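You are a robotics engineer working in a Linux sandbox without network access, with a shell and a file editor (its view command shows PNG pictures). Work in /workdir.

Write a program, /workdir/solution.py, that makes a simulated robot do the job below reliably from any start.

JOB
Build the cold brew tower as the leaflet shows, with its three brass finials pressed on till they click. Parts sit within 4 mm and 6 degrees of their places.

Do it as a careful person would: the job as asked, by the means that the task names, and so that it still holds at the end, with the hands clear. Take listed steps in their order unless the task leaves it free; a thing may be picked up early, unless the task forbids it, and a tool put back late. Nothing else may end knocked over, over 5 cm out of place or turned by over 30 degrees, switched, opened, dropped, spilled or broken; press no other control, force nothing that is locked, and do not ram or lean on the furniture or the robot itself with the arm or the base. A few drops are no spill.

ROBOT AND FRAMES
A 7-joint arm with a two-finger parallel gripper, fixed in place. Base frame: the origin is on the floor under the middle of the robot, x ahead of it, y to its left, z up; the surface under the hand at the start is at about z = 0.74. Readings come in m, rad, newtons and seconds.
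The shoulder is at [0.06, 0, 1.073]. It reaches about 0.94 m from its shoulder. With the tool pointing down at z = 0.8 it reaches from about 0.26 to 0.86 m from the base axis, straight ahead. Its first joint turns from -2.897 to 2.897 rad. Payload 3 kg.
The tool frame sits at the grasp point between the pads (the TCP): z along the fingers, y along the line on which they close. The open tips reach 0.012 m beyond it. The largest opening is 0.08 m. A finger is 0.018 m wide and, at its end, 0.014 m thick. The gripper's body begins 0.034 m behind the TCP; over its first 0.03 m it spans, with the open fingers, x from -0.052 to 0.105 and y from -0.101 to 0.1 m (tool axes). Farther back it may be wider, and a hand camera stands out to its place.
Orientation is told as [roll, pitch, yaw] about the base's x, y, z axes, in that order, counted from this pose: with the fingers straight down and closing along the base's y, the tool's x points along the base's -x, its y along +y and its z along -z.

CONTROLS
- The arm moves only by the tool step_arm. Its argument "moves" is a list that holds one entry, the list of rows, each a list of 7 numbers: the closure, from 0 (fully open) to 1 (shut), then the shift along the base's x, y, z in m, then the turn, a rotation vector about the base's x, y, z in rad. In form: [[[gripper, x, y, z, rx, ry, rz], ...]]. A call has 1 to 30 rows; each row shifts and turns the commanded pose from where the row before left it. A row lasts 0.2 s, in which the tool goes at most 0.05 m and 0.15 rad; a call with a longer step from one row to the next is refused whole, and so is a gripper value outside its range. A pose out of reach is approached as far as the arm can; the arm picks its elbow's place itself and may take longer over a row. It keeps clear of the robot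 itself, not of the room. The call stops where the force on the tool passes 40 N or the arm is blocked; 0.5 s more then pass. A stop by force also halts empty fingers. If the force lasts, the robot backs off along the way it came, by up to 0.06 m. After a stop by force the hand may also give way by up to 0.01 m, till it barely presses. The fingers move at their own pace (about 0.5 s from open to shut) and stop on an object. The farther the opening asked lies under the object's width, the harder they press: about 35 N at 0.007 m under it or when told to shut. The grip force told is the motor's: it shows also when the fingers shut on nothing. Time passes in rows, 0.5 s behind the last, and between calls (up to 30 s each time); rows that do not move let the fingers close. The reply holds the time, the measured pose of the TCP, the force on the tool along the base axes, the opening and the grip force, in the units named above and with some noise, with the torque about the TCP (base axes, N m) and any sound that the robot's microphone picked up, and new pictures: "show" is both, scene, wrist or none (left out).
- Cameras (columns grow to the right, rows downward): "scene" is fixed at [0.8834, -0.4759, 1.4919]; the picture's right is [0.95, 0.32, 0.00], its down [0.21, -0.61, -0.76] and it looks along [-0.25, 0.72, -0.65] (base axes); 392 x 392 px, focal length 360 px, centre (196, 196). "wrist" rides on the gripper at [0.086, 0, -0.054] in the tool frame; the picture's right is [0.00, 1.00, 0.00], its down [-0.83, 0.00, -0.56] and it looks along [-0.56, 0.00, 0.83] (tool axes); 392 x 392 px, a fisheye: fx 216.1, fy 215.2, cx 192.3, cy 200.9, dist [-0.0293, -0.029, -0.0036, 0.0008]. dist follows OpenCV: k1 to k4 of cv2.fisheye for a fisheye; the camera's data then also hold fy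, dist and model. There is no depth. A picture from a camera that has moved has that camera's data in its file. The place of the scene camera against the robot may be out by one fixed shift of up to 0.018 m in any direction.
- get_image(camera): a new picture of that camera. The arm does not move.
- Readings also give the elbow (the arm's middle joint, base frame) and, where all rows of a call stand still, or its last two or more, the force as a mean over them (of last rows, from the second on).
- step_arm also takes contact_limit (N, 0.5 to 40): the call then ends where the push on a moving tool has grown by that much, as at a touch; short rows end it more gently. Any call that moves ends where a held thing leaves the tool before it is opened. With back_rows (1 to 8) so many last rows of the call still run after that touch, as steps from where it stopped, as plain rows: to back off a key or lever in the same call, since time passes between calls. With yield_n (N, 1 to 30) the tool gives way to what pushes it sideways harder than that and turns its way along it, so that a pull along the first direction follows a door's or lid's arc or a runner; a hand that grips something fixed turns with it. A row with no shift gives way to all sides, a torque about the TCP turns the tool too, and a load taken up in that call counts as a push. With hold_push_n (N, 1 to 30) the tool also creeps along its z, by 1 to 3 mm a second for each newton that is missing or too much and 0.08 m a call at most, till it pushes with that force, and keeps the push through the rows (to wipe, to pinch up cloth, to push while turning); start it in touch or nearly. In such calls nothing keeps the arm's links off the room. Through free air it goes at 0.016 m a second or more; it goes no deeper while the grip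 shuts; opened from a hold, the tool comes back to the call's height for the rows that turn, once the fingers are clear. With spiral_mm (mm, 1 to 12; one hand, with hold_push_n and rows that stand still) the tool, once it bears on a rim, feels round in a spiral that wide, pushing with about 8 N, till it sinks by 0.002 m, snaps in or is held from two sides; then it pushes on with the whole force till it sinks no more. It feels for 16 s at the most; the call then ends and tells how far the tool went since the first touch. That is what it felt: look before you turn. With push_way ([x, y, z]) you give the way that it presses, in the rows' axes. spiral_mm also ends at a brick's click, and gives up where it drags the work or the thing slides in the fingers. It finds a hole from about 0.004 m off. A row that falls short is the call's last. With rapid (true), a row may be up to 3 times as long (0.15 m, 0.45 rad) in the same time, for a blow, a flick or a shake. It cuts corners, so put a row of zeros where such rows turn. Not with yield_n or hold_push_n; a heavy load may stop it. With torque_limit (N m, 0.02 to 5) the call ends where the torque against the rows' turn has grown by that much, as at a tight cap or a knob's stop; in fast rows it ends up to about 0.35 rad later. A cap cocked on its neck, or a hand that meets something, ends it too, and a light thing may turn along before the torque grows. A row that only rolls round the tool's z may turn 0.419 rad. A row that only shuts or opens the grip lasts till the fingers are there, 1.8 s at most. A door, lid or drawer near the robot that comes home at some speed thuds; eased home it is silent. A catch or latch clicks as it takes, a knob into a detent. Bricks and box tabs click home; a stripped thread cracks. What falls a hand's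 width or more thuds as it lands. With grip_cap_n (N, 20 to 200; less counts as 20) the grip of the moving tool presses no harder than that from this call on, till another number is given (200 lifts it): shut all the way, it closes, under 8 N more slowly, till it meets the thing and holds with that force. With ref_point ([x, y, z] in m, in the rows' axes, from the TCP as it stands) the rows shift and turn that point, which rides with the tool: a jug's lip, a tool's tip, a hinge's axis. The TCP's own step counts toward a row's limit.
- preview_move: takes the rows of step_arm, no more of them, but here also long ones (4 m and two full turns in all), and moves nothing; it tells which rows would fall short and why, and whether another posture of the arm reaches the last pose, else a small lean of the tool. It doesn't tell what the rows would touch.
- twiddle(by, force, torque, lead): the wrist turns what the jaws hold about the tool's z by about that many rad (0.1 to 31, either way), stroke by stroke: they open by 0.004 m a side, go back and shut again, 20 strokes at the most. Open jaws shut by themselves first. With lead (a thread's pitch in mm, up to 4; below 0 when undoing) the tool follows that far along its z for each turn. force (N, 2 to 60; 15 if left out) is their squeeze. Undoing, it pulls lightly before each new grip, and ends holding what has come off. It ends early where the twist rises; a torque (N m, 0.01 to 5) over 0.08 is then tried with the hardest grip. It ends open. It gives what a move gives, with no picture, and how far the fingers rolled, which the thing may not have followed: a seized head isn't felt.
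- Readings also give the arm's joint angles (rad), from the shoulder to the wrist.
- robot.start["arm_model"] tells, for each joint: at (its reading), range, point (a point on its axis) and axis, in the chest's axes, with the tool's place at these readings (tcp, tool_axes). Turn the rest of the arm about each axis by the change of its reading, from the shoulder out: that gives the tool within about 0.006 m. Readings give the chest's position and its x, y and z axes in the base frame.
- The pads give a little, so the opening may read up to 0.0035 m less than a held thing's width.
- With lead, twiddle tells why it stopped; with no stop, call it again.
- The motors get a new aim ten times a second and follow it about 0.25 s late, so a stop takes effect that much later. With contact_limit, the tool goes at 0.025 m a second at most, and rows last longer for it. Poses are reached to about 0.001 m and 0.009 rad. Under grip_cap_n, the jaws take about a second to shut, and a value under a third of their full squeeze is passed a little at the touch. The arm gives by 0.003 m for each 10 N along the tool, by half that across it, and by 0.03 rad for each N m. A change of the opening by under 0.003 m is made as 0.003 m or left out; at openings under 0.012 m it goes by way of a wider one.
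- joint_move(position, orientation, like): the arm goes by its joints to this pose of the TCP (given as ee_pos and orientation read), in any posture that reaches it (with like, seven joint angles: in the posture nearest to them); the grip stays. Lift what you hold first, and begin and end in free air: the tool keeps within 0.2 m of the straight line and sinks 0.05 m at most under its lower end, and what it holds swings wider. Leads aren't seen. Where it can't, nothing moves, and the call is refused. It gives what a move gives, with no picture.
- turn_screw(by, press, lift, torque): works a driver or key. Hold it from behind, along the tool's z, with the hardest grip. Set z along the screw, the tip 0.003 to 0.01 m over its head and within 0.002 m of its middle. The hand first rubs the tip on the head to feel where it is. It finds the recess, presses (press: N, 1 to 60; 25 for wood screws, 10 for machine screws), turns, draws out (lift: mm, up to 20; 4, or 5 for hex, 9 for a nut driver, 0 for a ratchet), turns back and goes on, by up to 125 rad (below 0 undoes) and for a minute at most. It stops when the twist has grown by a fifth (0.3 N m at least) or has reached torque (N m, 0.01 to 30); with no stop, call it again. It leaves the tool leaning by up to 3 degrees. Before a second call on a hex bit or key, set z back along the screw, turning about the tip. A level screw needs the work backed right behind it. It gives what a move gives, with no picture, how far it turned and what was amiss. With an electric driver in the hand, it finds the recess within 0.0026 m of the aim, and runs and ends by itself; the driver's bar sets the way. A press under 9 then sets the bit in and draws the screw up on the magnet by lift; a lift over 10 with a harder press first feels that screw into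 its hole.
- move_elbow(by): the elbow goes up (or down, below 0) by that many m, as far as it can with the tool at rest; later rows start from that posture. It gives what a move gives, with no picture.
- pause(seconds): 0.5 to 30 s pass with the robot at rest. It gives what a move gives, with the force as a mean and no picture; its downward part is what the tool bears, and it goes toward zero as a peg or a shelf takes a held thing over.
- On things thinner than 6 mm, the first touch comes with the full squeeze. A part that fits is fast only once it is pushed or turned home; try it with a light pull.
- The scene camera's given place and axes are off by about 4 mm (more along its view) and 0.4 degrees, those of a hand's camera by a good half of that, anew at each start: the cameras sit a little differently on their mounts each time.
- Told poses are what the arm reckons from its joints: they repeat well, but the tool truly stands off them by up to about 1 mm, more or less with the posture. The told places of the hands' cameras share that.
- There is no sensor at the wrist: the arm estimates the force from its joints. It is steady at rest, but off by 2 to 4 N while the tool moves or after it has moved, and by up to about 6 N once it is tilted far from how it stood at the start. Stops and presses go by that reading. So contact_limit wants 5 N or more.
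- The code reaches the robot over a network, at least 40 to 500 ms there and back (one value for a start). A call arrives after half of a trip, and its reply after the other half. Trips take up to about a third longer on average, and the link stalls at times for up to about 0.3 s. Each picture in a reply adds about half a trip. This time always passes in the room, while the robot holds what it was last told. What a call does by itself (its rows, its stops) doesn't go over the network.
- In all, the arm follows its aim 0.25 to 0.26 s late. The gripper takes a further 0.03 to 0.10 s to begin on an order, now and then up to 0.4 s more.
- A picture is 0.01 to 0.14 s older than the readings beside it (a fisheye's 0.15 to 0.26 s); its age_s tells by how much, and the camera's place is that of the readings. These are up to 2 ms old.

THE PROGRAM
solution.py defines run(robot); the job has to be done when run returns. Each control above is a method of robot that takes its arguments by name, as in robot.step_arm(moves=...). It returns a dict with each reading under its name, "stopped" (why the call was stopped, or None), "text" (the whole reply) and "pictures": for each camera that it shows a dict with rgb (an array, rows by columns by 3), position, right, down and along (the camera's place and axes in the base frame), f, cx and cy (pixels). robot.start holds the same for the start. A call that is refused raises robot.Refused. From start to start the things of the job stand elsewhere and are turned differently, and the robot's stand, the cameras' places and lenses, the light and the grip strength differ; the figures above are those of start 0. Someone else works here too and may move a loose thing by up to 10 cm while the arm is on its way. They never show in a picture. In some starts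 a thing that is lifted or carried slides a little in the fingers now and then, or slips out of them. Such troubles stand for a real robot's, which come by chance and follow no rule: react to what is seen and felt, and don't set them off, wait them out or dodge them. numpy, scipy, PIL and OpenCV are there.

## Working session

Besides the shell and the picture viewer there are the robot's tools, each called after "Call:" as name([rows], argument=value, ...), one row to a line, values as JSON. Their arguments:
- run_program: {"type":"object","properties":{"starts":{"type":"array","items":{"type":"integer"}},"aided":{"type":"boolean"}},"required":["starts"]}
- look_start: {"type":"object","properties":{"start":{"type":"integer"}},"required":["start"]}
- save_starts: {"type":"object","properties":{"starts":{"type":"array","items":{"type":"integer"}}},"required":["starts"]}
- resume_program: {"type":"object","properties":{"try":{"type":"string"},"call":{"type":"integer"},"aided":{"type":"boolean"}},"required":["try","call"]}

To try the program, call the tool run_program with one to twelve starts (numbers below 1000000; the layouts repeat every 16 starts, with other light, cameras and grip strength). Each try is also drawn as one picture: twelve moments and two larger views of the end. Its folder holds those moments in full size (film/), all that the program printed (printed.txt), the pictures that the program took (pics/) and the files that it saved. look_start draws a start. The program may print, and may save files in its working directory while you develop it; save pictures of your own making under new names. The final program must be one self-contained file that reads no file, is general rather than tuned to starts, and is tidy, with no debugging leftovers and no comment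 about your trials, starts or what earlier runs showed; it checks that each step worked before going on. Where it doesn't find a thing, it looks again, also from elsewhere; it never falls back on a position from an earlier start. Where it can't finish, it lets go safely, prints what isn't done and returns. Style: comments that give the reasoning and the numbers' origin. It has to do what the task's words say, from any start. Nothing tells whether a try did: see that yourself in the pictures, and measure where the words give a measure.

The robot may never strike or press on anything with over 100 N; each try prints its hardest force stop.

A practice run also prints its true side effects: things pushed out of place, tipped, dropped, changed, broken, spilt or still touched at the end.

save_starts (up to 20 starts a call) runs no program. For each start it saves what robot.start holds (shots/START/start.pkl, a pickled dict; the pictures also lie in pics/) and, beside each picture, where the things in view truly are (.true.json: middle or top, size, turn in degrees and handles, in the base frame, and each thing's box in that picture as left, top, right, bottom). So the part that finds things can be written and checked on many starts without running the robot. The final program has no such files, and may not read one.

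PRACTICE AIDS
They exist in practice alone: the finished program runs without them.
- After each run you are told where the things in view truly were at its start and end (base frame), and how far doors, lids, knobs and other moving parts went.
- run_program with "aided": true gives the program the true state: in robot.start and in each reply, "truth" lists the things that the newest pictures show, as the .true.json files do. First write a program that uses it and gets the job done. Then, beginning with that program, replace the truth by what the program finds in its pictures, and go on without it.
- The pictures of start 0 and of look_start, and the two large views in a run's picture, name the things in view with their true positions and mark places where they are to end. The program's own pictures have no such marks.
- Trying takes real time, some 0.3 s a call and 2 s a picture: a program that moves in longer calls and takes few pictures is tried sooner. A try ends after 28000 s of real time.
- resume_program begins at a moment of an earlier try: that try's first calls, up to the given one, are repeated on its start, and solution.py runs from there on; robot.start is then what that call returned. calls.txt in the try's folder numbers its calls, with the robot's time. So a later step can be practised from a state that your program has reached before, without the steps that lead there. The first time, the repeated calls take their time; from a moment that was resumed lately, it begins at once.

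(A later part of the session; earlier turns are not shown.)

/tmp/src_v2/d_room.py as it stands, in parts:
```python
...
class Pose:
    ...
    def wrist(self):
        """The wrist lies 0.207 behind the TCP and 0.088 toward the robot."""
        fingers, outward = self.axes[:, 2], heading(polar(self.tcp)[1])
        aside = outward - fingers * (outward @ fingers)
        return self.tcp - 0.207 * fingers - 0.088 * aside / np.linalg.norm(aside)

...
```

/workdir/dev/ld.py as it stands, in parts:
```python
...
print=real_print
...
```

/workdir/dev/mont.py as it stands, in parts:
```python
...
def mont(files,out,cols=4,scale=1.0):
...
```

```bash
cd /workdir; grep -B5 -A9 "left the tool" runs/025_start36/notes.txt | cut -c1-200 | head -60; grep -B6 -A4 "left the tool" runs/025_start62/notes.txt | cut -c1-260; grep -B8 -A22 "jaws closed" runs/025_start63/notes.txt | cut -c1-160
```

```text
  468 === red lid (call 218)
  468 plan red lid r 0.50 twist 0.00 pitch 0.00
  476   locate red lid       sup 0.92 d [ 0.5 -0.5 -0.7] [0. 0. 0.]
  481 gripped red lid 0.0524 38.2 servo 0.3
  481   ref    red lid       sup 0.85 d [ 0.1  0.6 -0. ] [ 0. -1.  0.]
  484   !! stopped in row 7: the held thing left the tool; the commanded pose is now the measured one {} [ 0.22  0.09 -0.17  2.38  0.02  0.68 -0.02]
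PRINT red lid: the red lid slipped out of the fingers
  486 again red lid [0.56  0.023 0.74 ] 0.9985078
  486 plan red lid r 0.50 twist 0.00 pitch 0.00
  489   locate red lid       sup 0.93 d [ 0.9  0.2 -0.8] [0. 0. 0.]
  495 gripped red lid 0.0524 38.1 servo 1.0
  495   ref    red lid       sup 0.80 d [ 0.1 -0.3 -0.1] [ 0. -1. -0.]
  498   !! stopped in row 6: the held thing left the tool; the commanded pose is now the measured one {} [ 0.2   0.11 -0.15  2.39  0.02  0.65 -0.02]
PRINT red lid: the red lid slipped out of the fingers
  501 again red lid [0.561 0.021 0.74 ] 0.9988423
  501 plan red lid r 0.50 twist 0.00 pitch 0.00
  504   locate red lid       sup 0.93 d [ 0.9 -0.5 -0.5] [0. 0. 0.]
  509 gripped red lid 0.0524 37.9 servo 0.5
  509   ref    red lid       sup 0.85 d [ 0.1  0.2 -0.2] [ 0. -2. -0.]
  520   hand   red lid       sup 0.00 d [0.  0.8 0. ] [0. 0. 0.] pts [62, 62, 59, 55]
  520   hover  grounds glass sup 0.62 d [0.4 0.1 0.3] [0. 0. 0.]
  520   rod    filter        sup 0.56 d [ 0.1  0.3 -0. ] [-4.  8. -0.]
--
  678 === finial 1 (call 325)
  678 plan finial r 0.36 twist 0.00 pitch 0.00
  685   locate finial        sup 0.87 d [0.1 0.8 0.2] [0. 0. 0.]
  691 gripped finial 0.0192 38.1 servo 0.8
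  691   ref    finial        sup 0.71 d [-0.2  0.9  0.2] [0. 0. 0.]
  693   !! stopped in row 6: the held thing left the tool; the commanded pose is now the measured one {} [ 1.    0.22  0.07  2.81 -0.1   0.12  0.08]
PRINT finial 1: the finial slipped out of the fingers
  697 again finial [0.233 0.319 0.74 ] 0.9538291
  697 plan finial r 0.37 twist 0.00 pitch 0.00
  705   locate finial        sup 0.79 d [-0.4  0.9 -0.2] [0. 0. 0.]
  705   beside finial        sup 0.83 d [ 1.2  0.7 -0.1] [0. 0. 0.]
  710 gripped finial 0.0192 38.0 servo 0.4
  710   ref    finial        sup 0.63 d [-0.1  0.7 -0. ] [-0.  0.  0.]
  720   hand   finial        sup 0.00 d [ 0.   0.6 -0. ] [0. 0. 0.] pts [13, 13, 10, 5]
  720   hover  shelf         sup 0.73 d [-0.4 -0.1  0.5] [ 0.  0. -1.]
  152 plan walnut post r 0.77 twist 0.35 pitch 0.00
  168 elbow 0.0325 0.0023 [-0.014 -0.027  0.023  0.007 -0.016 -0.022  0.005] [-0.355  0.322 -0.4  ] None
  171   locate walnut post   sup 0.67 d [0.6 2.6 0.2] [0. 0. 0.]
  171   beside shelf         sup 0.90 d [ 1.   0.8 -0.1] [ 0.  0. -9.]
  178 gripped walnut post 0.0183 34.4 servo 0.8
  178   ref    walnut post   sup 0.82 d [ 0.1 -1.   0.5] [-0.  2. -0.]
  185   !! stopped in row 17: the held thing left the tool; the commanded pose is now the measured one {'heard': 'thud'} [ 0.89  0.34 -0.13  1.63  0.04  1.18 -0.09]
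PRINT walnut post 1: the walnut post slipped out of the fingers
  188 again walnut post [0.434 0.507 0.74 ] 0.6226219
  188 plan walnut post r 0.63 twist 0.00 pitch 0.00
  198   locate walnut post   sup 0.22 d [0.3 4.1 0. ] [0. 0. 0.]
  925   touch  needle        sup 0.00 d [-0.  -0.1  0. ] [0. 0. 0.] pts [5, 5, 2, -3]
  930   placed needle        sup 0.56 d [ 0.4 -0.2  0.2] [ 0.  0. -0.]
  930   free   needle        sup 0.54 d [ 0.  -0.2 -0.2] [ 1. 10.  0.]
  930 === blue lid (call 439)
  930 plan blue lid r 0.58 twist 0.00 pitch 0.00
  933 elbow 0.0358 0.0045 [-0.051 -0.028  0.063 -0.014 -0.023  0.004  0.014] [0.261 0.295 0.2  ] None
  939   locate blue lid      sup 0.77 d [-0.1 -0.4 -0.3] [0. 0. 0.]
  945 gripped blue lid 0.0 21.0 servo 0.9
PRINT blue lid: the jaws closed to 0.0000 on the blue lid
  947 plan blue lid r 0.57 twist 0.00 pitch 0.00
  951   locate blue lid      sup 0.08 d [-0.1  0.3  0. ] [0. 0. 0.]
  954 again blue lid [0.274 0.473 0.74 ] 0.67416334
  954 plan blue lid r 0.52 twist 0.00 pitch 0.00
  957   locate blue lid      sup 0.72 d [ 0.8 -2.5 -0.4] [0. 0. 0.]
  963 gripped blue lid 0.0566 29.0 servo 0.8
  963   ref    blue lid      sup 0.67 d [ 0.1 -0.2 -0. ] [-0. -1. -0.]
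  973   hand   blue lid      sup 0.00 d [-0.   0.4  0. ] [0. 0. 0.] pts [70, 70, 67, 64]
  973   hover  water glass   sup 0.57 d [-0.2  0.1  0.5] [0. 0. 0.]
  973   rod    needle        sup 0.63 d [ 0.   0.1 -0. ] [-3.  1.  0.]
  976 miss [ 0.113 -0.227 43.603] servo 0.8 0.3
  979 down  [ 0.426  0.794 18.603] [-0.1, 0.3, 0.0]
  980   hand   blue lid      sup 0.00 d [ 0.  -0.1 -0. ] [0. 0. 0.] pts [64, 64, 61, 56]
  980   hover  water glass   sup 0.56 d [ 0.3 -0.   0.3] [0. 0. 0.]
  984 miss [0.058 0.29  9.603] servo 0.9 0.5 0.3
  986 down stopped in row 11: [0.158 0.49  0.203] [0.0, -0.1, 0.9]
  987   touch  blue lid      sup 0.00 d [-0.   0.2  0. ] [0. 0. 0.] pts [64, 64, 61, 58]
  991   placed blue lid      sup 0.76 d [ 0.3  0.3 -0.5] [-0. -0. -0.]
  991   free   blue lid      sup 0.75 d [ 0.5  0.3 -0.7] [-0. -3.  0.]
```

View /workdir/runs/025_start63/film.png

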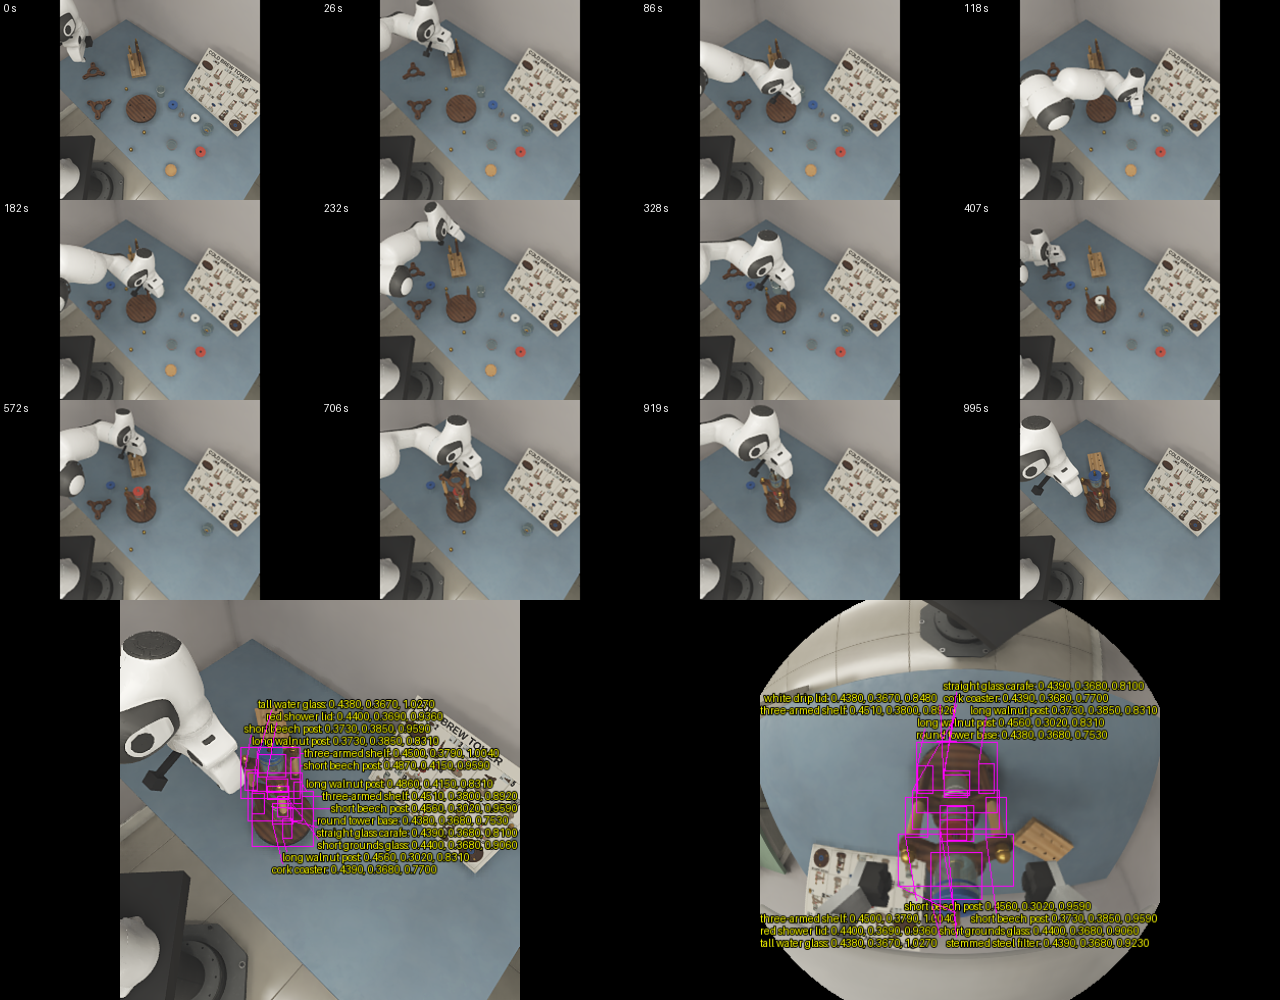

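```bash
cd /workdir && python3 - <<'E'
import sys; sys.path.insert(0,'dev')
from ld import *
for d in ('025_start36','025_start62'):
    _,log=pickle.load(open('runs/%s/log.pkl'%d,'rb')); C=[e for e in log if e[0]=='call']
    for i,e in enumerate(C):
        if 'left the tool' in (e[1]['stopped'] or ''):
            for c in C[i-2:i+1]: print(d[-2:],c[1]['clock'],c[1]['ee_pos'],c[1]['opening'],c[1]['finger_force'],np.round(c[3][1:4],3))
print(C[-1][1]['text'][:900])
import pprint
print([(j['at'],j['range']) for j in pickle.load(open('shots/0/start.pkl','rb'))['arm_model']['joints']] if 'joints' in pickle.load(open('shots/0/start.pkl','rb'))['arm_model'] else pickle.load(open('shots/0/start.pkl','rb'))['arm_model'])
fs=sorted(glob.glob('runs/025_start62/pics/*wrist.png')); print([f[-13:-10] for f in fs[-24:]])
mont([cv2.imread(f) for f in fs[-19:-16]],'/tmp/f.png',3,1.3)
E
cat dev/fk.py | head -40
```

```text
36 481.0 [0.5613, 0.0231, 0.7596] 0.0524 38.2 [0. 0. 0.]
36 482.4 [0.5613, 0.0228, 0.78] 0.0524 37.6 [0.   0.   0.02]
36 484.2 [0.5617, 0.0235, 0.9261] 0.0 25.5 [-0.091  0.351  0.239]
36 494.8 [0.5603, 0.0228, 0.76] 0.0524 38.1 [0. 0. 0.]
36 496.2 [0.5611, 0.0236, 0.7804] 0.0524 38.6 [0.   0.   0.02]
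36 498.1 [0.5603, 0.0231, 0.9138] 0.0 29.2 [-0.091  0.35   0.239]
36 689.8 [0.2264, 0.3222, 0.754] 0.0292 0.0 [ 0.     0.    -0.034]
36 691.1 [0.2263, 0.3222, 0.754] 0.0192 38.1 [0. 0. 0.]
36 692.6 [0.2268, 0.3223, 0.7849] 0.0 28.3 [0.    0.    0.034]
62 177.7 [0.4371, 0.6697, 0.8785] 0.0183 34.4 [0. 0. 0.]
62 180.7 [0.4367, 0.6694, 0.9347] 0.0183 34.0 [0.    0.    0.056]
62 185.1 [0.527, 0.4596, 1.0656] 0.0 26.6 [ 0.099 -0.256  0.131]
clock: 295.3
ee_pos: [0.5435, 0.5688, 0.9624]
orientation: [0.0, 0.0, 0.869]
ft_force: [1.8, -0.3, 0.4]
mean force: [1.82, -0.24, 0.09]
wrist_torque: [0.04, -0.02, -0.02]
opening: 0.029
finger_force: 0.0
joint angles: [0.934, 0.745, -0.098, 1.246, 0.073, 1.155, -0.038]
elbow: [0.23, 0.216, 1.2499]
joints allow a turn about the tool's z of: [2.269, -3.84]
chest position: [-0.0, 0.0, 1.0731]
chest axes: [[1.0, 0.0, 0.0], [0.0, 1.0, 0.0], [0.0, 0.0, 1.0]]
{'at': [1.38422, -0.1768, 0.00698, 2.2595, 0.00122, 1.05889, 1.38963], 'range': [[-2.86234, 2.86234], [-1.72788, 1.72788], [-2.86234, 2.86234], [0.10472, 3.03687], [-2.86234, 2.86234], [-0.57596, 3.12414], [-3.64774, 2.07694]], 'point': [[0.06, 0.0, 0.0], [0.06, 0.0, 0.0], [0.0497, -0.0546, 0.3111], [0.0642, 0.0253, 0.3256], [0.1314, 0.3944, 0.2094], [0.1314, 0.3944, 0.2094], [0.1472, 0.481, 0.1024]], 'axis': [[0.0, 0.0, 1.0], [-0.9826, 0.1856, 0.0], [-0.0326, -0.1728, 0.9844], [-0.9839, 0.1787, -0.0012], [0.1564, 0.8576, -0.4899], [-0.9838, 0.1793, -0.0002], [0.0002, -0.0002, -1.0]], 'slides': [False, False, False, False, False, False, False], 'tcp': [0.1472, 0.481, 0.0024], 'tool_axes': [[-1.0, -0.0009, -0.0002], [-0.0009, 1.0, -0.0002], [0.0002, -0.0002, -1.0]]}
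['085', '086', '087', '088', '090', '091', '092', '094', '095', '096', '097', '098', '100', '101', '102', '103', '104', '106', '107', '108', '109', '110', '112', '113']
from ld import *
M=pickle.load(open('/workdir/shots/0/start.pkl','rb'))['arm_model']
def fk(q):
    R=np.eye(3); t=np.zeros(3); P=[];A=[]
    for p,a,q0,qq in zip(M['point'],M['axis'],M['at'],q):
        p=R@np.array(p)+t; a=R@np.array(a); a/=np.linalg.norm(a); P.append(p+[0,0,1.073]); A.append(a)
        r=Rotation.from_rotvec(a*(qq-q0)).as_matrix(); R=r@R; t=r@(t-p)+p
    return np.array(P),np.array(A),R@np.array(M['tcp'])+t+[0,0,1.073],R@np.array(M['tool_axes']).T
def spheres(q):
    P,A,tcp,_=fk(q); w=P[5]; z=A[4]; y=A[5]; x=np.cross(y,z)
    L=[(0,.03,0,.06),(0,.078,0,.056),(0,0,-.22,.06),(0,0,-.30,.06),(0,.052,-.18,.04),(0,.08,-.14,.03),(0,.085,-.11,.03),(0,.09,-.08,.032),(0,.095,-.05,.035),(0,-.0,0,.052)]
    out=[(*(w+a*x+b*y+c*z),r) for a,b,c,r in L]
    out+=[(*(P[6]+A[6]*d),.046) for d in (-.14,-.107,-.07,-.04)]+[(*P[3],.07)]
    return np.array(out)
if __name__=='__main__':
    ims=[]
    for n in (0,2,5):
        s=pickle.load(open('shots/%d/start.pkl'%n,'rb')); v=View(s,'scene',np.zeros(7)); im=cv2.resize(v.rgb[...,::-1].astype(np.uint8),None,fx=2,fy=2,interpolation=cv2.INTER_CUBIC)
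        for *c,r in spheres(s['joint angles']):
            uv=v.project(np.array([c]))[0]; cv2.circle(im,tuple((uv*2+.5).astype(int)),int(2*r*v.focal[0]/((c-v.eye)@v.axes[2])),(0,0,255),1)
        ims.append(im[:450,:500])
    s=pickle.load(open('shots/2/start.pkl','rb')); v=View(s,'scene',np.zeros(7))
    f=sorted(glob.glob('runs/023_start34/film/*.png'))[-1]; im=cv2.imread(f); k=784/im.shape[0]; im=cv2.resize(im,None,fx=k,fy=k,interpolation=cv2.INTER_CUBIC)
    for *c,r in spheres([.6,.5,-.42,2.07,.34,.62,.37]):
        uv=v.project(np.array([c]))[0]; cv2.circle(im,tuple((uv*2+.5).astype(int)),int(2*r*v.focal[0]/((c-v.eye)@v.axes[2])),(0,0,255),1)
    ims.append(im[100:600,:500]); mont(ims,'/tmp/f.png',2)
    S_=spheres([.6,.5,-.42,2.07,.34,.62,.37]); print(S_); print(fk([.6,.5,-.42,2.07,.34,.62,.37])[2])
    for run in ('023_start32','023_start34'):
        _,log=pickle.load(open('runs/%s/log.pkl'%run,'rb')); last=None; out=[]
        for e in log:
            if e[0]=='call':
                r=e[1]; tw=wrap(r['orientation'][2]-polar(r['ee_pos'])[1]); j=r['joint angles'][2]
                if last is None or abs(tw-last[0])>.3 or abs(j-last[1])>.12: out.append('(%.1f r%.2f: %.2f)'%(tw,polar(r['ee_pos'])[0],j)); last=tw,j
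        print(' '.join(out))
```

View /tmp/f.png

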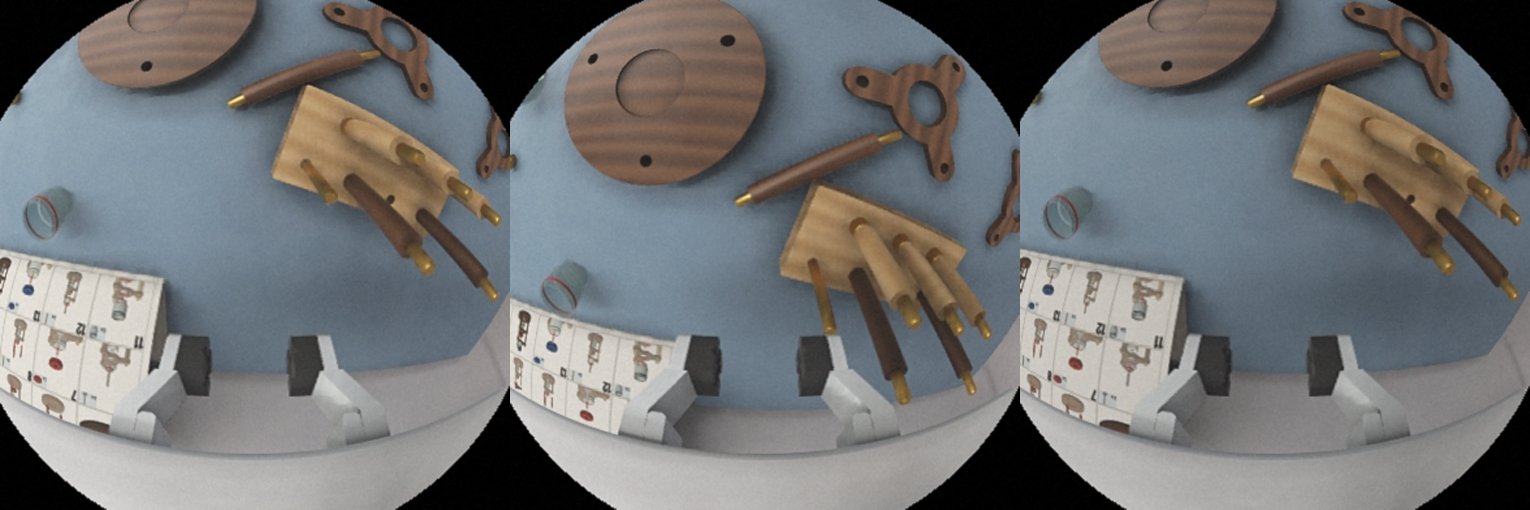

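Call:
run_program(starts=[37,38,40,41,42,43,44,45])

```text
start 37: the program ran to its end; ended at 1142 s after 472 calls; force stops 0; side effects: none; picture: runs/026_start37/film.png
truly, at the start (base frame, m): round tower base middle [0.368, 0.438, 0.753], turned -45.0 degrees; long walnut post middle [0.265, 0.773, 0.829], turned -25.0 degrees; short beech post middle [0.266, 0.717, 0.825], turned -25.0 degrees; long walnut post middle [0.31, 0.751, 0.829], turned -25.0 degrees; short beech post middle [0.311, 0.696, 0.825], turned -25.0 degrees; long walnut post middle [0.355, 0.73, 0.829], turned -25.0 degrees; short beech post middle [0.357, 0.674, 0.825], turned -25.0 degrees; three-armed shelf middle [0.183, 0.596, 0.746], turned -48.0 degrees; three-armed shelf middle [0.028, 0.785, 0.746], turned 24.0 degrees; cork coaster middle [0.662, 0.22, 0.748], turned -155.0 degrees; straight glass carafe middle [0.434, 0.193, 0.776], turned 148.0 degrees; white drip lid middle [0.469, 0.068, 0.748], turned 34.0 degrees; short grounds glass middle [0.709, 0.088, 0.768], turned -139.0 degrees; stemmed steel filter middle [0.475, 0.356, 0.78], turned 142.0 degrees; red shower lid middle [0.576, 0.122, 0.748], turned -130.0 degrees; tall water glass middle [0.49, 0.534, 0.777], turned 104.0 degrees
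truly, at the end (base frame, m): round tower base middle [0.368, 0.438, 0.753], turned -45.0 degrees; long walnut post middle [0.385, 0.373, 0.831], turned -52.0 degrees; short beech post middle [0.385, 0.373, 0.959], turned -50.0 degrees; long walnut post middle [0.302, 0.456, 0.831], turned -65.0 degrees; short beech post middle [0.416, 0.487, 0.959], turned -81.0 degrees; long walnut post middle [0.416, 0.486, 0.831], turned -90.0 degrees; short beech post middle [0.302, 0.456, 0.959], turned -49.0 degrees; three-armed shelf middle [0.38, 0.451, 0.892], turned -45.0 degrees; three-armed shelf middle [0.351, 0.443, 1.004], turned 75.0 degrees; cork coaster middle [0.367, 0.44, 0.77], turned -148.0 degrees; straight glass carafe middle [0.367, 0.439, 0.81], turned 168.0 degrees; white drip lid middle [0.367, 0.44, 0.848], turned -119.0 degrees; short grounds glass middle [0.367, 0.439, 0.906], turned -92.0 degrees; stemmed steel filter middle [0.367, 0.439, 0.923], turned 77.0 degrees; red shower lid middle [0.367, 0.439, 0.936], turned -109.0 degrees; tall water glass middle [0.368, 0.439, 1.027], turned 108.0 degrees
built 21 clicks 3

start 38: the program ran to its end; ended at 1078 s after 454 calls; force stops 0; side effects: none; picture: runs/026_start38/film.png
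truly, at the start (base frame, m): round tower base middle [0.509, 0.368, 0.753], turned -45.0 degrees; long walnut post middle [0.445, 0.761, 0.829], turned -73.0 degrees; short beech post middle [0.404, 0.723, 0.825], turned -73.0 degrees; long walnut post middle [0.459, 0.713, 0.829], turned -73.0 degrees; short beech post middle [0.419, 0.675, 0.825], turned -73.0 degrees; long walnut post middle [0.474, 0.665, 0.829], turned -73.0 degrees; short beech post middle [0.433, 0.627, 0.825], turned -73.0 degrees; three-armed shelf middle [0.331, 0.489, 0.746], turned -44.0 degrees; three-armed shelf middle [0.199, 0.639, 0.746], turned -17.0 degrees; cork coaster middle [0.687, 0.392, 0.748], turned 67.0 degrees; straight glass carafe middle [0.701, 0.234, 0.776], turned 151.0 degrees; white drip lid middle [0.668, 0.158, 0.748], turned 141.0 degrees; short grounds glass middle [0.773, 0.325, 0.768], turned 60.0 degrees; stemmed steel filter middle [0.578, 0.039, 0.78], turned 95.0 degrees; red shower lid middle [0.808, 0.028, 0.748], turned 79.0 degrees; tall water glass middle [0.555, 0.184, 0.777], turned -75.0 degrees
truly, at the end (base frame, m): round tower base middle [0.509, 0.368, 0.753], turned -45.0 degrees; long walnut post middle [0.526, 0.302, 0.831], turned -103.0 degrees; short beech post middle [0.526, 0.302, 0.959], turned -104.0 degrees; long walnut post middle [0.444, 0.385, 0.831], turned -88.0 degrees; short beech post middle [0.444, 0.385, 0.959], turned -90.0 degrees; long walnut post middle [0.557, 0.416, 0.831], turned -102.0 degrees; short beech post middle [0.557, 0.416, 0.959], turned -92.0 degrees; three-armed shelf middle [0.521, 0.379, 1.004], turned -45.0 degrees; three-armed shelf middle [0.522, 0.38, 0.892], turned -45.0 degrees;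 cork coaster middle [0.509, 0.368, 0.77], turned 102.0 degrees; straight glass carafe middle [0.509, 0.368, 0.81], turned 178.0 degrees; white drip lid middle [0.508, 0.368, 0.848], turned 164.0 degrees; short grounds glass middle [0.509, 0.369, 0.906], turned 74.0 degrees; stemmed steel filter middle [0.509, 0.369, 0.923], turned 130.0 degrees; red shower lid middle [0.51, 0.369, 0.936], turned 116.0 degrees; tall water glass middle [0.509, 0.367, 1.027], turned -86.0 degrees
  808 SLID finial hand [0.04  0.478 1.504] [0, 0, 3, -1]
  919 SLID finial hand [0.286 0.254 1.367] [2, 2, 8, 3]
built 21 clicks 3

start 40: the program ran to its end; ended at 1068 s after 460 calls; force stops 0; side effects: none; picture: runs/026_start40/film.png
truly, at the start (base frame, m): round tower base middle [0.656, 0.293, 0.753], turned 49.0 degrees; long walnut post middle [0.483, 0.6, 0.829], turned -27.0 degrees; short beech post middle [0.482, 0.544, 0.825], turned -27.0 degrees; long walnut post middle [0.527, 0.577, 0.829], turned -27.0 degrees; short beech post middle [0.527, 0.521, 0.825], turned -27.0 degrees; long walnut post middle [0.572, 0.554, 0.829], turned -27.0 degrees; short beech post middle [0.571, 0.499, 0.825], turned -27.0 degrees; three-armed shelf middle [0.381, 0.314, 0.746], turned -15.0 degrees; three-armed shelf middle [0.172, 0.446, 0.746], turned 65.0 degrees; cork coaster middle [0.596, 0.136, 0.748], turned -61.0 degrees; straight glass carafe middle [0.673, 0.071, 0.776], turned -69.0 degrees; white drip lid middle [0.712, 0.0, 0.748], turned 43.0 degrees; short grounds glass middle [0.781, -0.099, 0.768], turned 18.0 degrees; stemmed steel filter middle [0.59, 0.008, 0.78], turned 93.0 degrees; red shower lid middle [0.638, -0.082, 0.748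], turned -32.0 degrees; tall water glass middle [0.778, 0.171, 0.777], turned -79.0 degrees
truly, at the end (base frame, m): round tower base middle [0.656, 0.293, 0.753], turned 49.0 degrees; long walnut post middle [0.643, 0.227, 0.831], turned -61.0 degrees; short beech post middle [0.643, 0.227, 0.959], turned -57.0 degrees; long walnut post middle [0.605, 0.338, 0.831], turned -6.0 degrees; short beech post middle [0.605, 0.338, 0.959], turned -14.0 degrees; long walnut post middle [0.721, 0.315, 0.831], turned -9.0 degrees; short beech post middle [0.721, 0.316, 0.959], turned -16.0 degrees; three-armed shelf middle [0.673, 0.299, 0.892], turned -71.0 degrees; three-armed shelf middle [0.643, 0.305, 1.004], turned 49.0 degrees; cork coaster middle [0.657, 0.294, 0.77], turned -91.0 degrees; straight glass carafe middle [0.657, 0.293, 0.81], turned -55.0 degrees; white drip lid middle [0.657, 0.293, 0.848], turned 84.0 degrees; short grounds glass middle [0.657, 0.293, 0.906], turned 52.0 degrees; stemmed steel filter middle [0.657, 0.293, 0.923], turned 119.0 degrees; red shower lid middle [0.657, 0.293, 0.936], turned 2.0 degrees; tall water glass middle [0.656, 0.293, 1.027], turned -56.0 degrees
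coaster: the fingers did not get down round the coaster
  304 again coaster [0.573 0.198 0.74 ] 0.9792724
  347 SLID coaster touch [ 0.043  0.324 -0.406] [64, 64, 71, 60]
  347   !! peck coaster 2.1937
  350 SLID coaster hand [-0.043 -0.256  0.406] [85, 84, 81, 80]
  358 SLID coaster touch [ 0.245  0.17  -0.064] [60, 60, 62, 61]
  358   !! peck coaster 1.8815
  371 SLID coaster touch [-1.097  0.086  0.38 ] [38, 41, 40, 57]
  515 SLID shelf touch [-1.11   0.059  0.113] [48, 48, 45, 70]
needle: the needle slipped out of the fingers
needle: stopped in row 1: the held thing left the tool; the commanded pose is now the measured one
needle: the needle is not near where it was
needle: the needle is not near where it was
Not finished: the needle is not in place
built 19 clicks 3

start 41: the program ran to its end; ended at 1105 s after 465 calls; force stops 0; side effects: none; picture: runs/026_start41/film.png
truly, at the start (base frame, m): round tower base middle [0.648, 0.294, 0.753], turned -46.0 degrees; long walnut post middle [0.503, 0.686, 0.829], turned -49.0 degrees; short beech post middle [0.482, 0.634, 0.825], turned -49.0 degrees; long walnut post middle [0.536, 0.649, 0.829], turned -49.0 degrees; short beech post middle [0.515, 0.597, 0.825], turned -49.0 degrees; long walnut post middle [0.569, 0.611, 0.829], turned -49.0 degrees; short beech post middle [0.548, 0.559, 0.825], turned -49.0 degrees; three-armed shelf middle [0.452, 0.424, 0.746], turned -29.0 degrees; three-armed shelf middle [0.326, 0.603, 0.746], turned 46.0 degrees; cork coaster middle [0.706, 0.105, 0.748], turned -52.0 degrees; straight glass carafe middle [0.804, 0.122, 0.776], turned 74.0 degrees; white drip lid middle [0.521, 0.185, 0.748], turned -110.0 degrees; short grounds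 glass middle [0.769, 0.012, 0.768], turned -68.0 degrees; stemmed steel filter middle [0.85, 0.226, 0.78], turned -71.0 degrees; red shower lid middle [0.81, -0.101, 0.748], turned -107.0 degrees; tall water glass middle [0.906, 0.001, 0.777], turned 18.0 degrees
truly, at the end (base frame, m): round tower base middle [0.648, 0.294, 0.753], turned -46.0 degrees; long walnut post middle [0.664, 0.229, 0.831], turned -82.0 degrees; short beech post middle [0.697, 0.341, 0.959], turned -107.0 degrees; long walnut post middle [0.582, 0.313, 0.831], turned -102.0 degrees; short beech post middle [0.664, 0.229, 0.959], turned -81.0 degrees; long walnut post middle [0.697, 0.342, 0.831], turned -98.0 degrees; short beech post middle [0.583, 0.312, 0.959], turned -107.0 degrees; three-armed shelf middle [0.66, 0.307, 0.892], turned -45.0 degrees; three-armed shelf middle [0.632, 0.299, 1.004], turned 74.0 degrees; cork coaster middle [0.649, 0.295, 0.77], turned -5.0 degrees; straight glass carafe middle [0.649, 0.295, 0.81], turned 111.0 degrees; white drip lid middle [0.649, 0.295, 0.848], turned -85.0 degrees; short grounds glass middle [0.649, 0.295, 0.906], turned -43.0 degrees; stemmed steel filter middle [0.649, 0.294, 0.923], turned -80.0 degrees; red shower lid middle [0.649, 0.295, 0.936], turned -73.0 degrees; tall water glass middle [0.649, 0.295, 1.027], turned 41.0 degrees
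  194 SLID walnut post hand [0.286 0.119 0.946] [2, 2, 12, 8]
  281 SLID walnut post hand [0.307 0.16  3.717] [5, 5, 2, 13]
  460 SLID shelf hand [-0.244  0.279  2.35 ] [34, 34, 74, 110]
  769 SLID shelf hand [-0.817  0.53   4.106] [7, 7, 63, 120]
  895 again finial [0.641 0.015 0.74 ] 0.96986717
  973 SLID water glass hand [-0.966  0.916 -0.057] [146, 146, 140, 166]
built 21 clicks 3

start 42: the program ran to its end; ended at 177 s after 55 calls; force stops 0; side effects: tower low2 is still touched; picture: runs/026_start42/film.png
truly, at the start (base frame, m): round tower base middle [0.522, 0.32, 0.753], turned -43.0 degrees; long walnut post middle [0.556, 0.676, 0.829], turned -69.0 degrees; short beech post middle [0.519, 0.634, 0.825], turned -69.0 degrees; long walnut post middle [0.574, 0.629, 0.829], turned -69.0 degrees; short beech post middle [0.537, 0.588, 0.825], turned -69.0 degrees; long walnut post middle [0.592, 0.582, 0.829], turned -69.0 degrees; short beech post middle [0.555, 0.541, 0.825], turned -69.0 degrees; three-armed shelf middle [0.346, 0.423, 0.746], turned -36.0 degrees; three-armed shelf middle [0.127, 0.53, 0.746], turned 123.0 degrees; cork coaster middle [0.557, -0.054, 0.748], turned -173.0 degrees; straight glass carafe middle [0.639, 0.184, 0.776], turned -37.0 degrees; white drip lid middle [0.368, 0.144, 0.748], turned -76.0 degrees; short grounds glass middle [0.479, 0.131, 0.768], turned -115.0 degrees; stemmed steel filter middle [0.638, -0.008, 0.78], turned 34.0 degrees; red shower lid middle [0.768, 0.222, 0.748], turned -113.0 degrees; tall water glass middle [0.688, 0.075, 0.777], turned 141.0 degrees
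truly, at the end (base frame, m): round tower base middle [0.522, 0.32, 0.753], turned -43.0 degrees; long walnut post middle [0.556, 0.676, 0.829], turned -69.0 degrees; short beech post middle [0.519, 0.634, 0.825], turned -69.0 degrees; long walnut post middle [0.574, 0.629, 0.829], turned -69.0 degrees; short beech post middle [0.537, 0.588, 0.825], turned -69.0 degrees; long walnut post middle [0.589, 0.577, 0.884], turned -80.0 degrees; short beech post middle [0.555, 0.541, 0.825], turned -69.0 degrees; three-armed shelf middle [0.346, 0.423, 0.746], turned -36.0 degrees; three-armed shelf middle [0.127, 0.53, 0.746], turned 123.0 degrees; cork coaster middle [0.557, -0.054, 0.748], turned -173.0 degrees; straight glass carafe middle [0.639, 0.184, 0.776], turned -37.0 degrees; white drip lid middle [0.368, 0.144, 0.748], turned -76.0 degrees; short grounds glass middle [0.479, 0.131, 0.768], turned -115.0 degrees; stemmed steel filter middle [0.638, -0.008, 0.78], turned 34.0 degrees; red shower lid middle [0.768, 0.222, 0.748], turned -113.0 degrees; tall water glass middle [0.688, 0.075, 0.777], turned 141.0 degrees
walnut post 1: the walnut post slipped out of the fingers
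  177 again walnut post [0.555 0.724 0.74 ] 0.6141243
walnut post 1: no room for a grip on the walnut post
walnut post 1: no room for a grip on the walnut post
walnut post 1: no room for a grip on the walnut post
Not finished: the walnut post 1 is not in place
built 1 clicks 0

start 43: the program ran to its end; ended at 205 s after 86 calls; force stops 0; side effects: none; picture: runs/026_start43/film.png
truly, at the start (base frame, m): round tower base middle [0.574, 0.276, 0.753], turned -49.0 degrees; long walnut post middle [0.453, 0.641, 0.829], turned -52.0 degrees; short beech post middle [0.429, 0.59, 0.825], turned -52.0 degrees; long walnut post middle [0.484, 0.601, 0.829], turned -52.0 degrees; short beech post middle [0.46, 0.551, 0.825], turned -52.0 degrees; long walnut post middle [0.515, 0.562, 0.829], turned -52.0 degrees; short beech post middle [0.491, 0.512, 0.825], turned -52.0 degrees; three-armed shelf middle [0.629, 0.68, 0.746], turned -9.0 degrees; three-armed shelf middle [0.315, 0.435, 0.746], turned 129.0 degrees; cork coaster middle [0.721, -0.061, 0.748], turned -39.0 degrees; straight glass carafe middle [0.944, -0.031, 0.776], turned 25.0 degrees; white drip lid middle [0.775, -0.155, 0.748], turned -121.0 degrees; short grounds glass middle [0.848, 0.105, 0.768], turned -135.0 degrees; stemmed steel filter middle [0.782, 0.039, 0.78], turned -86.0 degrees; red shower lid middle [0.864, -0.126, 0.748], turned 165.0 degrees; tall water glass middle [0.767, 0.192, 0.777], turned 106.0 degrees
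truly, at the end (base frame, m): round tower base middle [0.574, 0.276, 0.753], turned -49.0 degrees; long walnut post middle [0.453, 0.641, 0.829], turned -52.0 degrees; long walnut post middle [0.484, 0.601, 0.829], turned -52.0 degrees; long walnut post middle [0.515, 0.562, 0.829], turned -52.0 degrees; short beech post middle [0.491, 0.512, 0.825], turned -52.0 degrees; three-armed shelf middle [0.629, 0.68, 0.746], turned -9.0 degrees; three-armed shelf middle [0.315, 0.435, 0.746], turned 129.0 degrees; cork coaster middle [0.721, -0.061, 0.748], turned -39.0 degrees; white drip lid middle [0.775, -0.155, 0.748], turned -121.0 degrees; short grounds glass middle [0.848, 0.105, 0.768], turned -135.0 degrees; stemmed steel filter middle [0.782, 0.039, 0.78], turned -86.0 degrees; red shower lid middle [0.864, -0.126, 0.748], turned 165.0 degrees; tall water glass middle [0.767, 0.192, 0.777], turned 106.0 degrees; brass valve needle middle [0.546, 0.523, 0.798], turned -52.0 degrees; blue water lid middle [0.734, 0.406, 0.748], turned -61.0 degrees; brass finial middle [0.604, 0.012, 0.752], turned -51.0 degrees
  146 SLID carafe hand [12.798 -0.699 13.04 ] [-16, -16, 74, 76]
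  161   !! None {'out of reach, approached as far as the arm can': 'row 16 (row 16: joint 1 at its end (1 is a
  161   !! joint_move refused
  164   !! None {'out of reach, approached as far as the arm can': 'row 1 (row 1: joint 1 at its end (1 is at 
  165   !! None {'out of reach, approached as far as the arm can': 'row 1 (row 1: joint 1 at its end (1 is at 
  166   !! None {'out of reach, approached as far as the arm can': 'row 1 (row 1: joint 1 at its end (1 is at 
  167   !! None {'out of reach, approached as far as the arm can': 'row 1 (row 1: joint 1 at its end (1 is at 
  168   !! None {'out of reach, approached as far as the arm can': 'row 1 (row 1: joint 1 at its end (1 is at 
walnut post 1: the fingers did not get down round the blue lid
walnut post 1: the fingers did not get down round the blue lid
walnut post 1: the fingers did not get down round the blue lid
walnut post 1: the fingers did not get down round the blue lid
Not finished: the walnut post 1 is not in place
built 1 clicks 0

start 44: the program ran to its end; ended at 1062 s after 436 calls; force stops 0; side effects: none; picture: runs/026_start44/film.png
truly, at the start (base frame, m): round tower base middle [0.524, 0.312, 0.753], turned -48.0 degrees; long walnut post middle [0.498, 0.722, 0.829], turned -50.0 degrees; short beech post middle [0.476, 0.671, 0.825], turned -50.0 degrees; long walnut post middle [0.531, 0.684, 0.829], turned -50.0 degrees; short beech post middle [0.508, 0.633, 0.825], turned -50.0 degrees; long walnut post middle [0.563, 0.646, 0.829], turned -50.0 degrees; short beech post middle [0.54, 0.594, 0.825], turned -50.0 degrees; three-armed shelf middle [0.423, 0.53, 0.746], turned 147.0 degrees; three-armed shelf middle [0.245, 0.454, 0.746], turned -145.0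 degrees; cork coaster middle [0.438, 0.118, 0.748], turned -53.0 degrees; straight glass carafe middle [0.578, 0.15, 0.776], turned -52.0 degrees; white drip lid middle [0.37, 0.24, 0.748], turned 165.0 degrees; short grounds glass middle [0.725, -0.139, 0.768], turned 60.0 degrees; stemmed steel filter middle [0.698, 0.246, 0.78], turned 72.0 degrees; red shower lid middle [0.738, 0.006, 0.748], turned 63.0 degrees; tall water glass middle [0.558, 0.0, 0.777], turned 48.0 degrees
truly, at the end (base frame, m): round tower base middle [0.524, 0.312, 0.753], turned -48.0 degrees; long walnut post middle [0.538, 0.246, 0.831], turned -91.0 degrees; short beech post middle [0.538, 0.246, 0.959], turned -80.0 degrees; long walnut post middle [0.459, 0.333, 0.831], turned -96.0 degrees; short beech post middle [0.575, 0.358, 0.959], turned -100.0 degrees; long walnut post middle [0.575, 0.358, 0.831], turned -98.0 degrees; short beech post middle [0.459, 0.333, 0.959], turned -71.0 degrees; three-armed shelf middle [0.508, 0.318, 1.004], turned 72.0 degrees; three-armed shelf middle [0.528, 0.295, 0.892], turned -168.0 degrees; cork coaster middle [0.524, 0.313, 0.77], turned -27.0 degrees; straight glass carafe middle [0.524, 0.312, 0.81], turned -4.0 degrees; white drip lid middle [0.524, 0.312, 0.848], turned 170.0 degrees; short grounds glass middle [0.524, 0.311, 0.906], turned 106.0 degrees; stemmed steel filter middle [0.524, 0.311, 0.923], turned 85.0 degrees; red shower lid middle [0.524, 0.311, 0.936], turned 96.0 degrees; tall water glass middle [0.524, 0.312, 1.027], turned 82.0 degrees
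  745 SLID shelf hand [-1.233 -0.313 -0.077] [86, 86, 83, 89]
built 21 clicks 3

start 45: the program ran to its end; ended at 908 s after 449 calls; force stops 0; side effects: none; picture: runs/026_start45/film.png
truly, at the start (base frame, m): round tower base middle [0.509, 0.281, 0.753], turned -41.0 degrees; long walnut post middle [0.506, 0.693, 0.829], turned -49.0 degrees; short beech post middle [0.484, 0.641, 0.825], turned -49.0 degrees; long walnut post middle [0.538, 0.655, 0.829], turned -49.0 degrees; short beech post middle [0.517, 0.603, 0.825], turned -49.0 degrees; long walnut post middle [0.571, 0.617, 0.829], turned -49.0 degrees; short beech post middle [0.549, 0.565, 0.825], turned -49.0 degrees; three-armed shelf middle [0.336, 0.412, 0.746], turned -35.0 degrees; three-armed shelf middle [0.16, 0.514, 0.746], turned 148.0 degrees; cork coaster middle [0.732, 0.258, 0.748], turned 172.0 degrees; straight glass carafe middle [0.618, 0.147, 0.776], turned -170.0 degrees; white drip lid middle [0.78, 0.182, 0.748], turned 24.0 degrees; short grounds glass middle [0.658, 0.352, 0.768], turned 54.0 degrees; stemmed steel filter middle [0.739, -0.037, 0.78], turned 104.0 degrees; red shower lid middle [0.675, 0.018, 0.748], turned -5.0 degrees; tall water glass middle [0.67, 0.494, 0.777], turned 11.0 degrees
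truly, at the end (base frame, m): round tower base middle [0.509, 0.281, 0.753], turned -41.0 degrees; long walnut post middle [0.531, 0.216, 0.831], turned -82.0 degrees; short beech post middle [0.441, 0.293, 0.959], turned -82.0 degrees; long walnut post middle [0.442, 0.294, 0.831], turned -95.0 degrees; short beech post middle [0.553, 0.332, 0.959], turned -98.0 degrees; long walnut post middle [0.553, 0.332, 0.831], turned -95.0 degrees; short beech post middle [0.53, 0.216, 0.959], turned -74.0 degrees; three-armed shelf middle [0.52, 0.293, 0.892], turned -41.0 degrees; three-armed shelf middle [0.491, 0.284, 1.004], turned 79.0 degrees; cork coaster middle [0.509, 0.282, 0.77], turned -138.0 degrees; straight glass carafe middle [0.509, 0.282, 0.81], turned -134.0 degrees; white drip lid middle [0.509, 0.282, 0.848], turned 60.0 degrees; short grounds glass middle [0.51, 0.28, 0.906], turned 45.0 degrees; stemmed steel filter middle [0.51, 0.28, 0.923], turned 138.0 degrees; red shower lid middle [0.51, 0.281, 0.936], turned 25.0 degrees; tall water glass middle [0.508, 0.281, 1.027], turned -16.0 degrees
  759 SLID finial hand [-0.417  0.542  1.366] [4, 4, 8, 3]
built 21 clicks 3
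```

```bash
cd /workdir; tail -22 runs/026_start40/notes.txt | cut -c1-220; echo; tail -16 runs/026_start42/notes.txt | cut -c1-220; echo; sed -n '/=== walnut post 1/,$p' runs/026_start43/notes.txt | head -28 | cut -c1-330
```

```text
 1002 down stopped in row 17: [0.001 0.138 0.2  ] [2.4, 2.7, -0.1]
 1003   touch  water glass   sup 0.00 d [-0.  -0.1  0. ] [0. 0. 0.] pts [116, 116, 113, 108]
 1008   placed water glass   sup 0.50 d [0.  0.2 0.5] [-0. -0.  0.]
 1008   free   water glass   sup 0.50 d [0.  0.  0.6] [-3. -1. -0.]
 1008 === needle (call 439)
 1008 plan needle r 0.77 twist 0.00 pitch 0.00
 1016   locate needle        sup 0.70 d [-0.3  0.8 -0. ] [0. 0. 0.]
 1021 gripped needle 0.0092 36.7 servo 0.2
 1021   ref    needle        sup 0.65 d [-0.1 -0.8 -0. ] [-0. -0. -0.]
PRINT needle: the needle slipped out of the fingers
 1024   !! stopped in row 1: the held thing left the tool; the commanded pose is now the measured one {} [ 0.61  0.96  0.25  1.1  -0.23  1.11  0.1 ]
PRINT needle: stopped in row 1: the held thing left the tool; the commanded pose is now the measured one
 1028 again needle [0.417 0.494 0.74 ] 0.38157898
 1030 again needle [0.417 0.494 0.74 ] 0.38157898
 1039 elbow 0.0947 0.0158 [-0.127 -0.152  0.155  0.014 -0.084 -0.076  0.046] [0.2 0.6 0.6] None
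 1043 again needle [0.417 0.412 0.74 ] 0.33552635
PRINT needle: the needle is not near where it was
 1045 again needle [0.417 0.412 0.74 ] 0.33552635
 1056 again needle [0.417 0.412 0.74 ] 0.33552635
 1068 again needle [0.417 0.412 0.74 ] 0.33552635
PRINT needle: the needle is not near where it was
PRINT Not finished: the needle is not in place

  143   hand   blue lid      sup 0.00 d [-0. -0.  0.] [0. 0. 0.] pts [65, 65, 62, 59]
  145 miss [-0.464  0.315  2.8  ]
  147 down stopped in row 6:  [0.036 0.715 0.3  ] [-0.3, -1.3, 1.5]
  148   touch  blue lid      sup 0.00 d [ 0. -0.  0.] [0. 0. 0.] pts [63, 63, 61, 56]
  153   placed blue lid      sup 0.83 d [-1.   0.4 -0.1] [-0. -1.  0.]
  153   free   blue lid      sup 0.83 d [-0.3  0.4 -0.6] [ -0. -18.   0.]
  153 plan walnut post r 0.79 twist 0.35 pitch 0.00
  165   locate walnut post   sup 0.70 d [-1.6  0.2 -0.1] [0. 0. 0.]
  172 gripped walnut post 0.0182 33.9 servo 0.4
  172   ref    walnut post   sup 0.69 d [-0.1 -0.2 -0.1] [ 0.  1. -0.]
PRINT walnut post 1: the walnut post slipped out of the fingers
  177 again walnut post [0.555 0.724 0.74 ] 0.6141243
PRINT walnut post 1: no room for a grip on the walnut post
PRINT walnut post 1: no room for a grip on the walnut post
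PRINT walnut post 1: no room for a grip on the walnut post
PRINT Not finished: the walnut post 1 is not in place

  109 === walnut post 1 (call 29)
  109 === park carafe
  109 plan carafe r 0.89 twist 0.00 pitch -0.73
  118   locate carafe        sup 0.49 d [-0.4  0.  -0.4] [0. 0. 0.]
  124 gripped carafe 0.0495 30.6 servo 1.0
  124   ref    carafe        sup 0.48 d [-0.2  0.9  0.1] [ 0. -2. -0.]
  136 elbow 0.0262 0.3059 [ 1.267 -0.979 -1.566 -0.198  0.948  1.206 -1.709] [0.249 0.094 0.04 ] None
  146   hand   carafe        sup 0.00 d [ -0.8  -0.7 -18.3] [-0.  8. -0.] pts [-16, -16, 74, 76]
  146 SLID carafe hand [12.798 -0.699 13.04 ] [-16, -16, 74, 76]
  147 miss [ 0.422 -0.469  2.962]
  149 down stopped in row 5:  [ 0.379 -0.324  0.161] [-1.5, 1.1, 0.9]
  150   touch  carafe        sup 0.00 d [ 0.  0. -0.] [0. 0. 0.] pts [-22, 94, 86, 86]
  156   placed carafe        sup 0.49 d [0.4 0.3 0.1] [0. 0. 0.]
  156   free   carafe        sup 0.48 d [0.3 0.3 0.1] [1. 2. 0.]
  156 === park blue lid
  156 plan blue lid r 0.79 twist 0.00 pitch 0.00
  161   !! None {'out of reach, approached as far as the arm can': 'row 16 (row 16: joint 1 at its end (1 is at the shoulder); short by 0.012 m and 0.017 rad)'} [ 2.86 -1.5  -1.64  1.44 -1.56  1.42  0.58]
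  161   !! joint_move refused
  161 elbow 0.2478 0.2485 [ 2.279  0.002 -1.641  0.002 -1.559 -0.001  0.579] [0.2 0.2 0.8] None
  164   !! None {'out of reach, approached as far as the arm can': 'row 1 (row 1: joint 1 at its end (1 is at the shoulder); short by 0.02 m and 0.035 rad)'} [ 2.86 -1.59 -1.55  1.43 -1.66  1.49  0.57]
  164   locate blue lid      sup 0.75 d [ 1.6  1.  -0.2] [0. 0. 0.]
  165   !! None {'out of reach, approached as far as the arm can': 'row 1 (row 1: joint 1 at its end (1 is at the shoulder); short by 0.02 m and 0.035 rad)'} [ 2.86 -1.59 -1.55  1.43 -1.66  1.49  0.57]
  166   !! None {'out of reach, approached as far as the arm can': 'row 1 (row 1: joint 1 at its end (1 is at the shoulder); short by 0.004 m and 0.0 rad)'} [ 2.86 -1.59 -1.55  1.43 -1.66  1.49  0.57]
  167   !! None {'out of reach, approached as far as the arm can': 'row 1 (row 1: joint 1 at its end (1 is at the shoulder); short by 0.02 m and 0.0 rad)'} [ 2.86 -1.59 -1.55  1.43 -1.66  1.49  0.57] servo 61.0
  168   !! None {'out of reach, approached as far as the arm can': 'row 1 (row 1: joint 1 at its end (1 is at the shoulder); short by 0.02 m and 0.0 rad)'} [ 2.86 -1.59 -1.55  1.43 -1.66  1.49  0.57] servo 61.0
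  169   !! None {'out of reach, approached as far as the arm can': 'row 1 (row 1: joint 1 at its end (1 is at the shoulder); short by 0.02 m and 0.0 rad)'} [ 2.86 -1.59 -1.55  1.43 -1.66  1.49  0.57] servo 61.0
  170   !! None {'out of reach, approached as far as the arm can': 'row 1 (row 1: joint 1 at its end (1 is at the shoulder); short by 0.02 m and 0.0 rad)'} [ 2.86 -1.59 -1.55  1.43 -1.66  1.49  0.57] servo 61.0
  171   !! None {'out of reach, approached as far as the arm can': 'row 1 (row 1: joint 1 at its end (1 is at the shoulder); short by 0.02 m and 0.0 rad)'} [ 2.86 -1.59 -1.55  1.43 -1.66  1.49  0.57] servo 61.0
```

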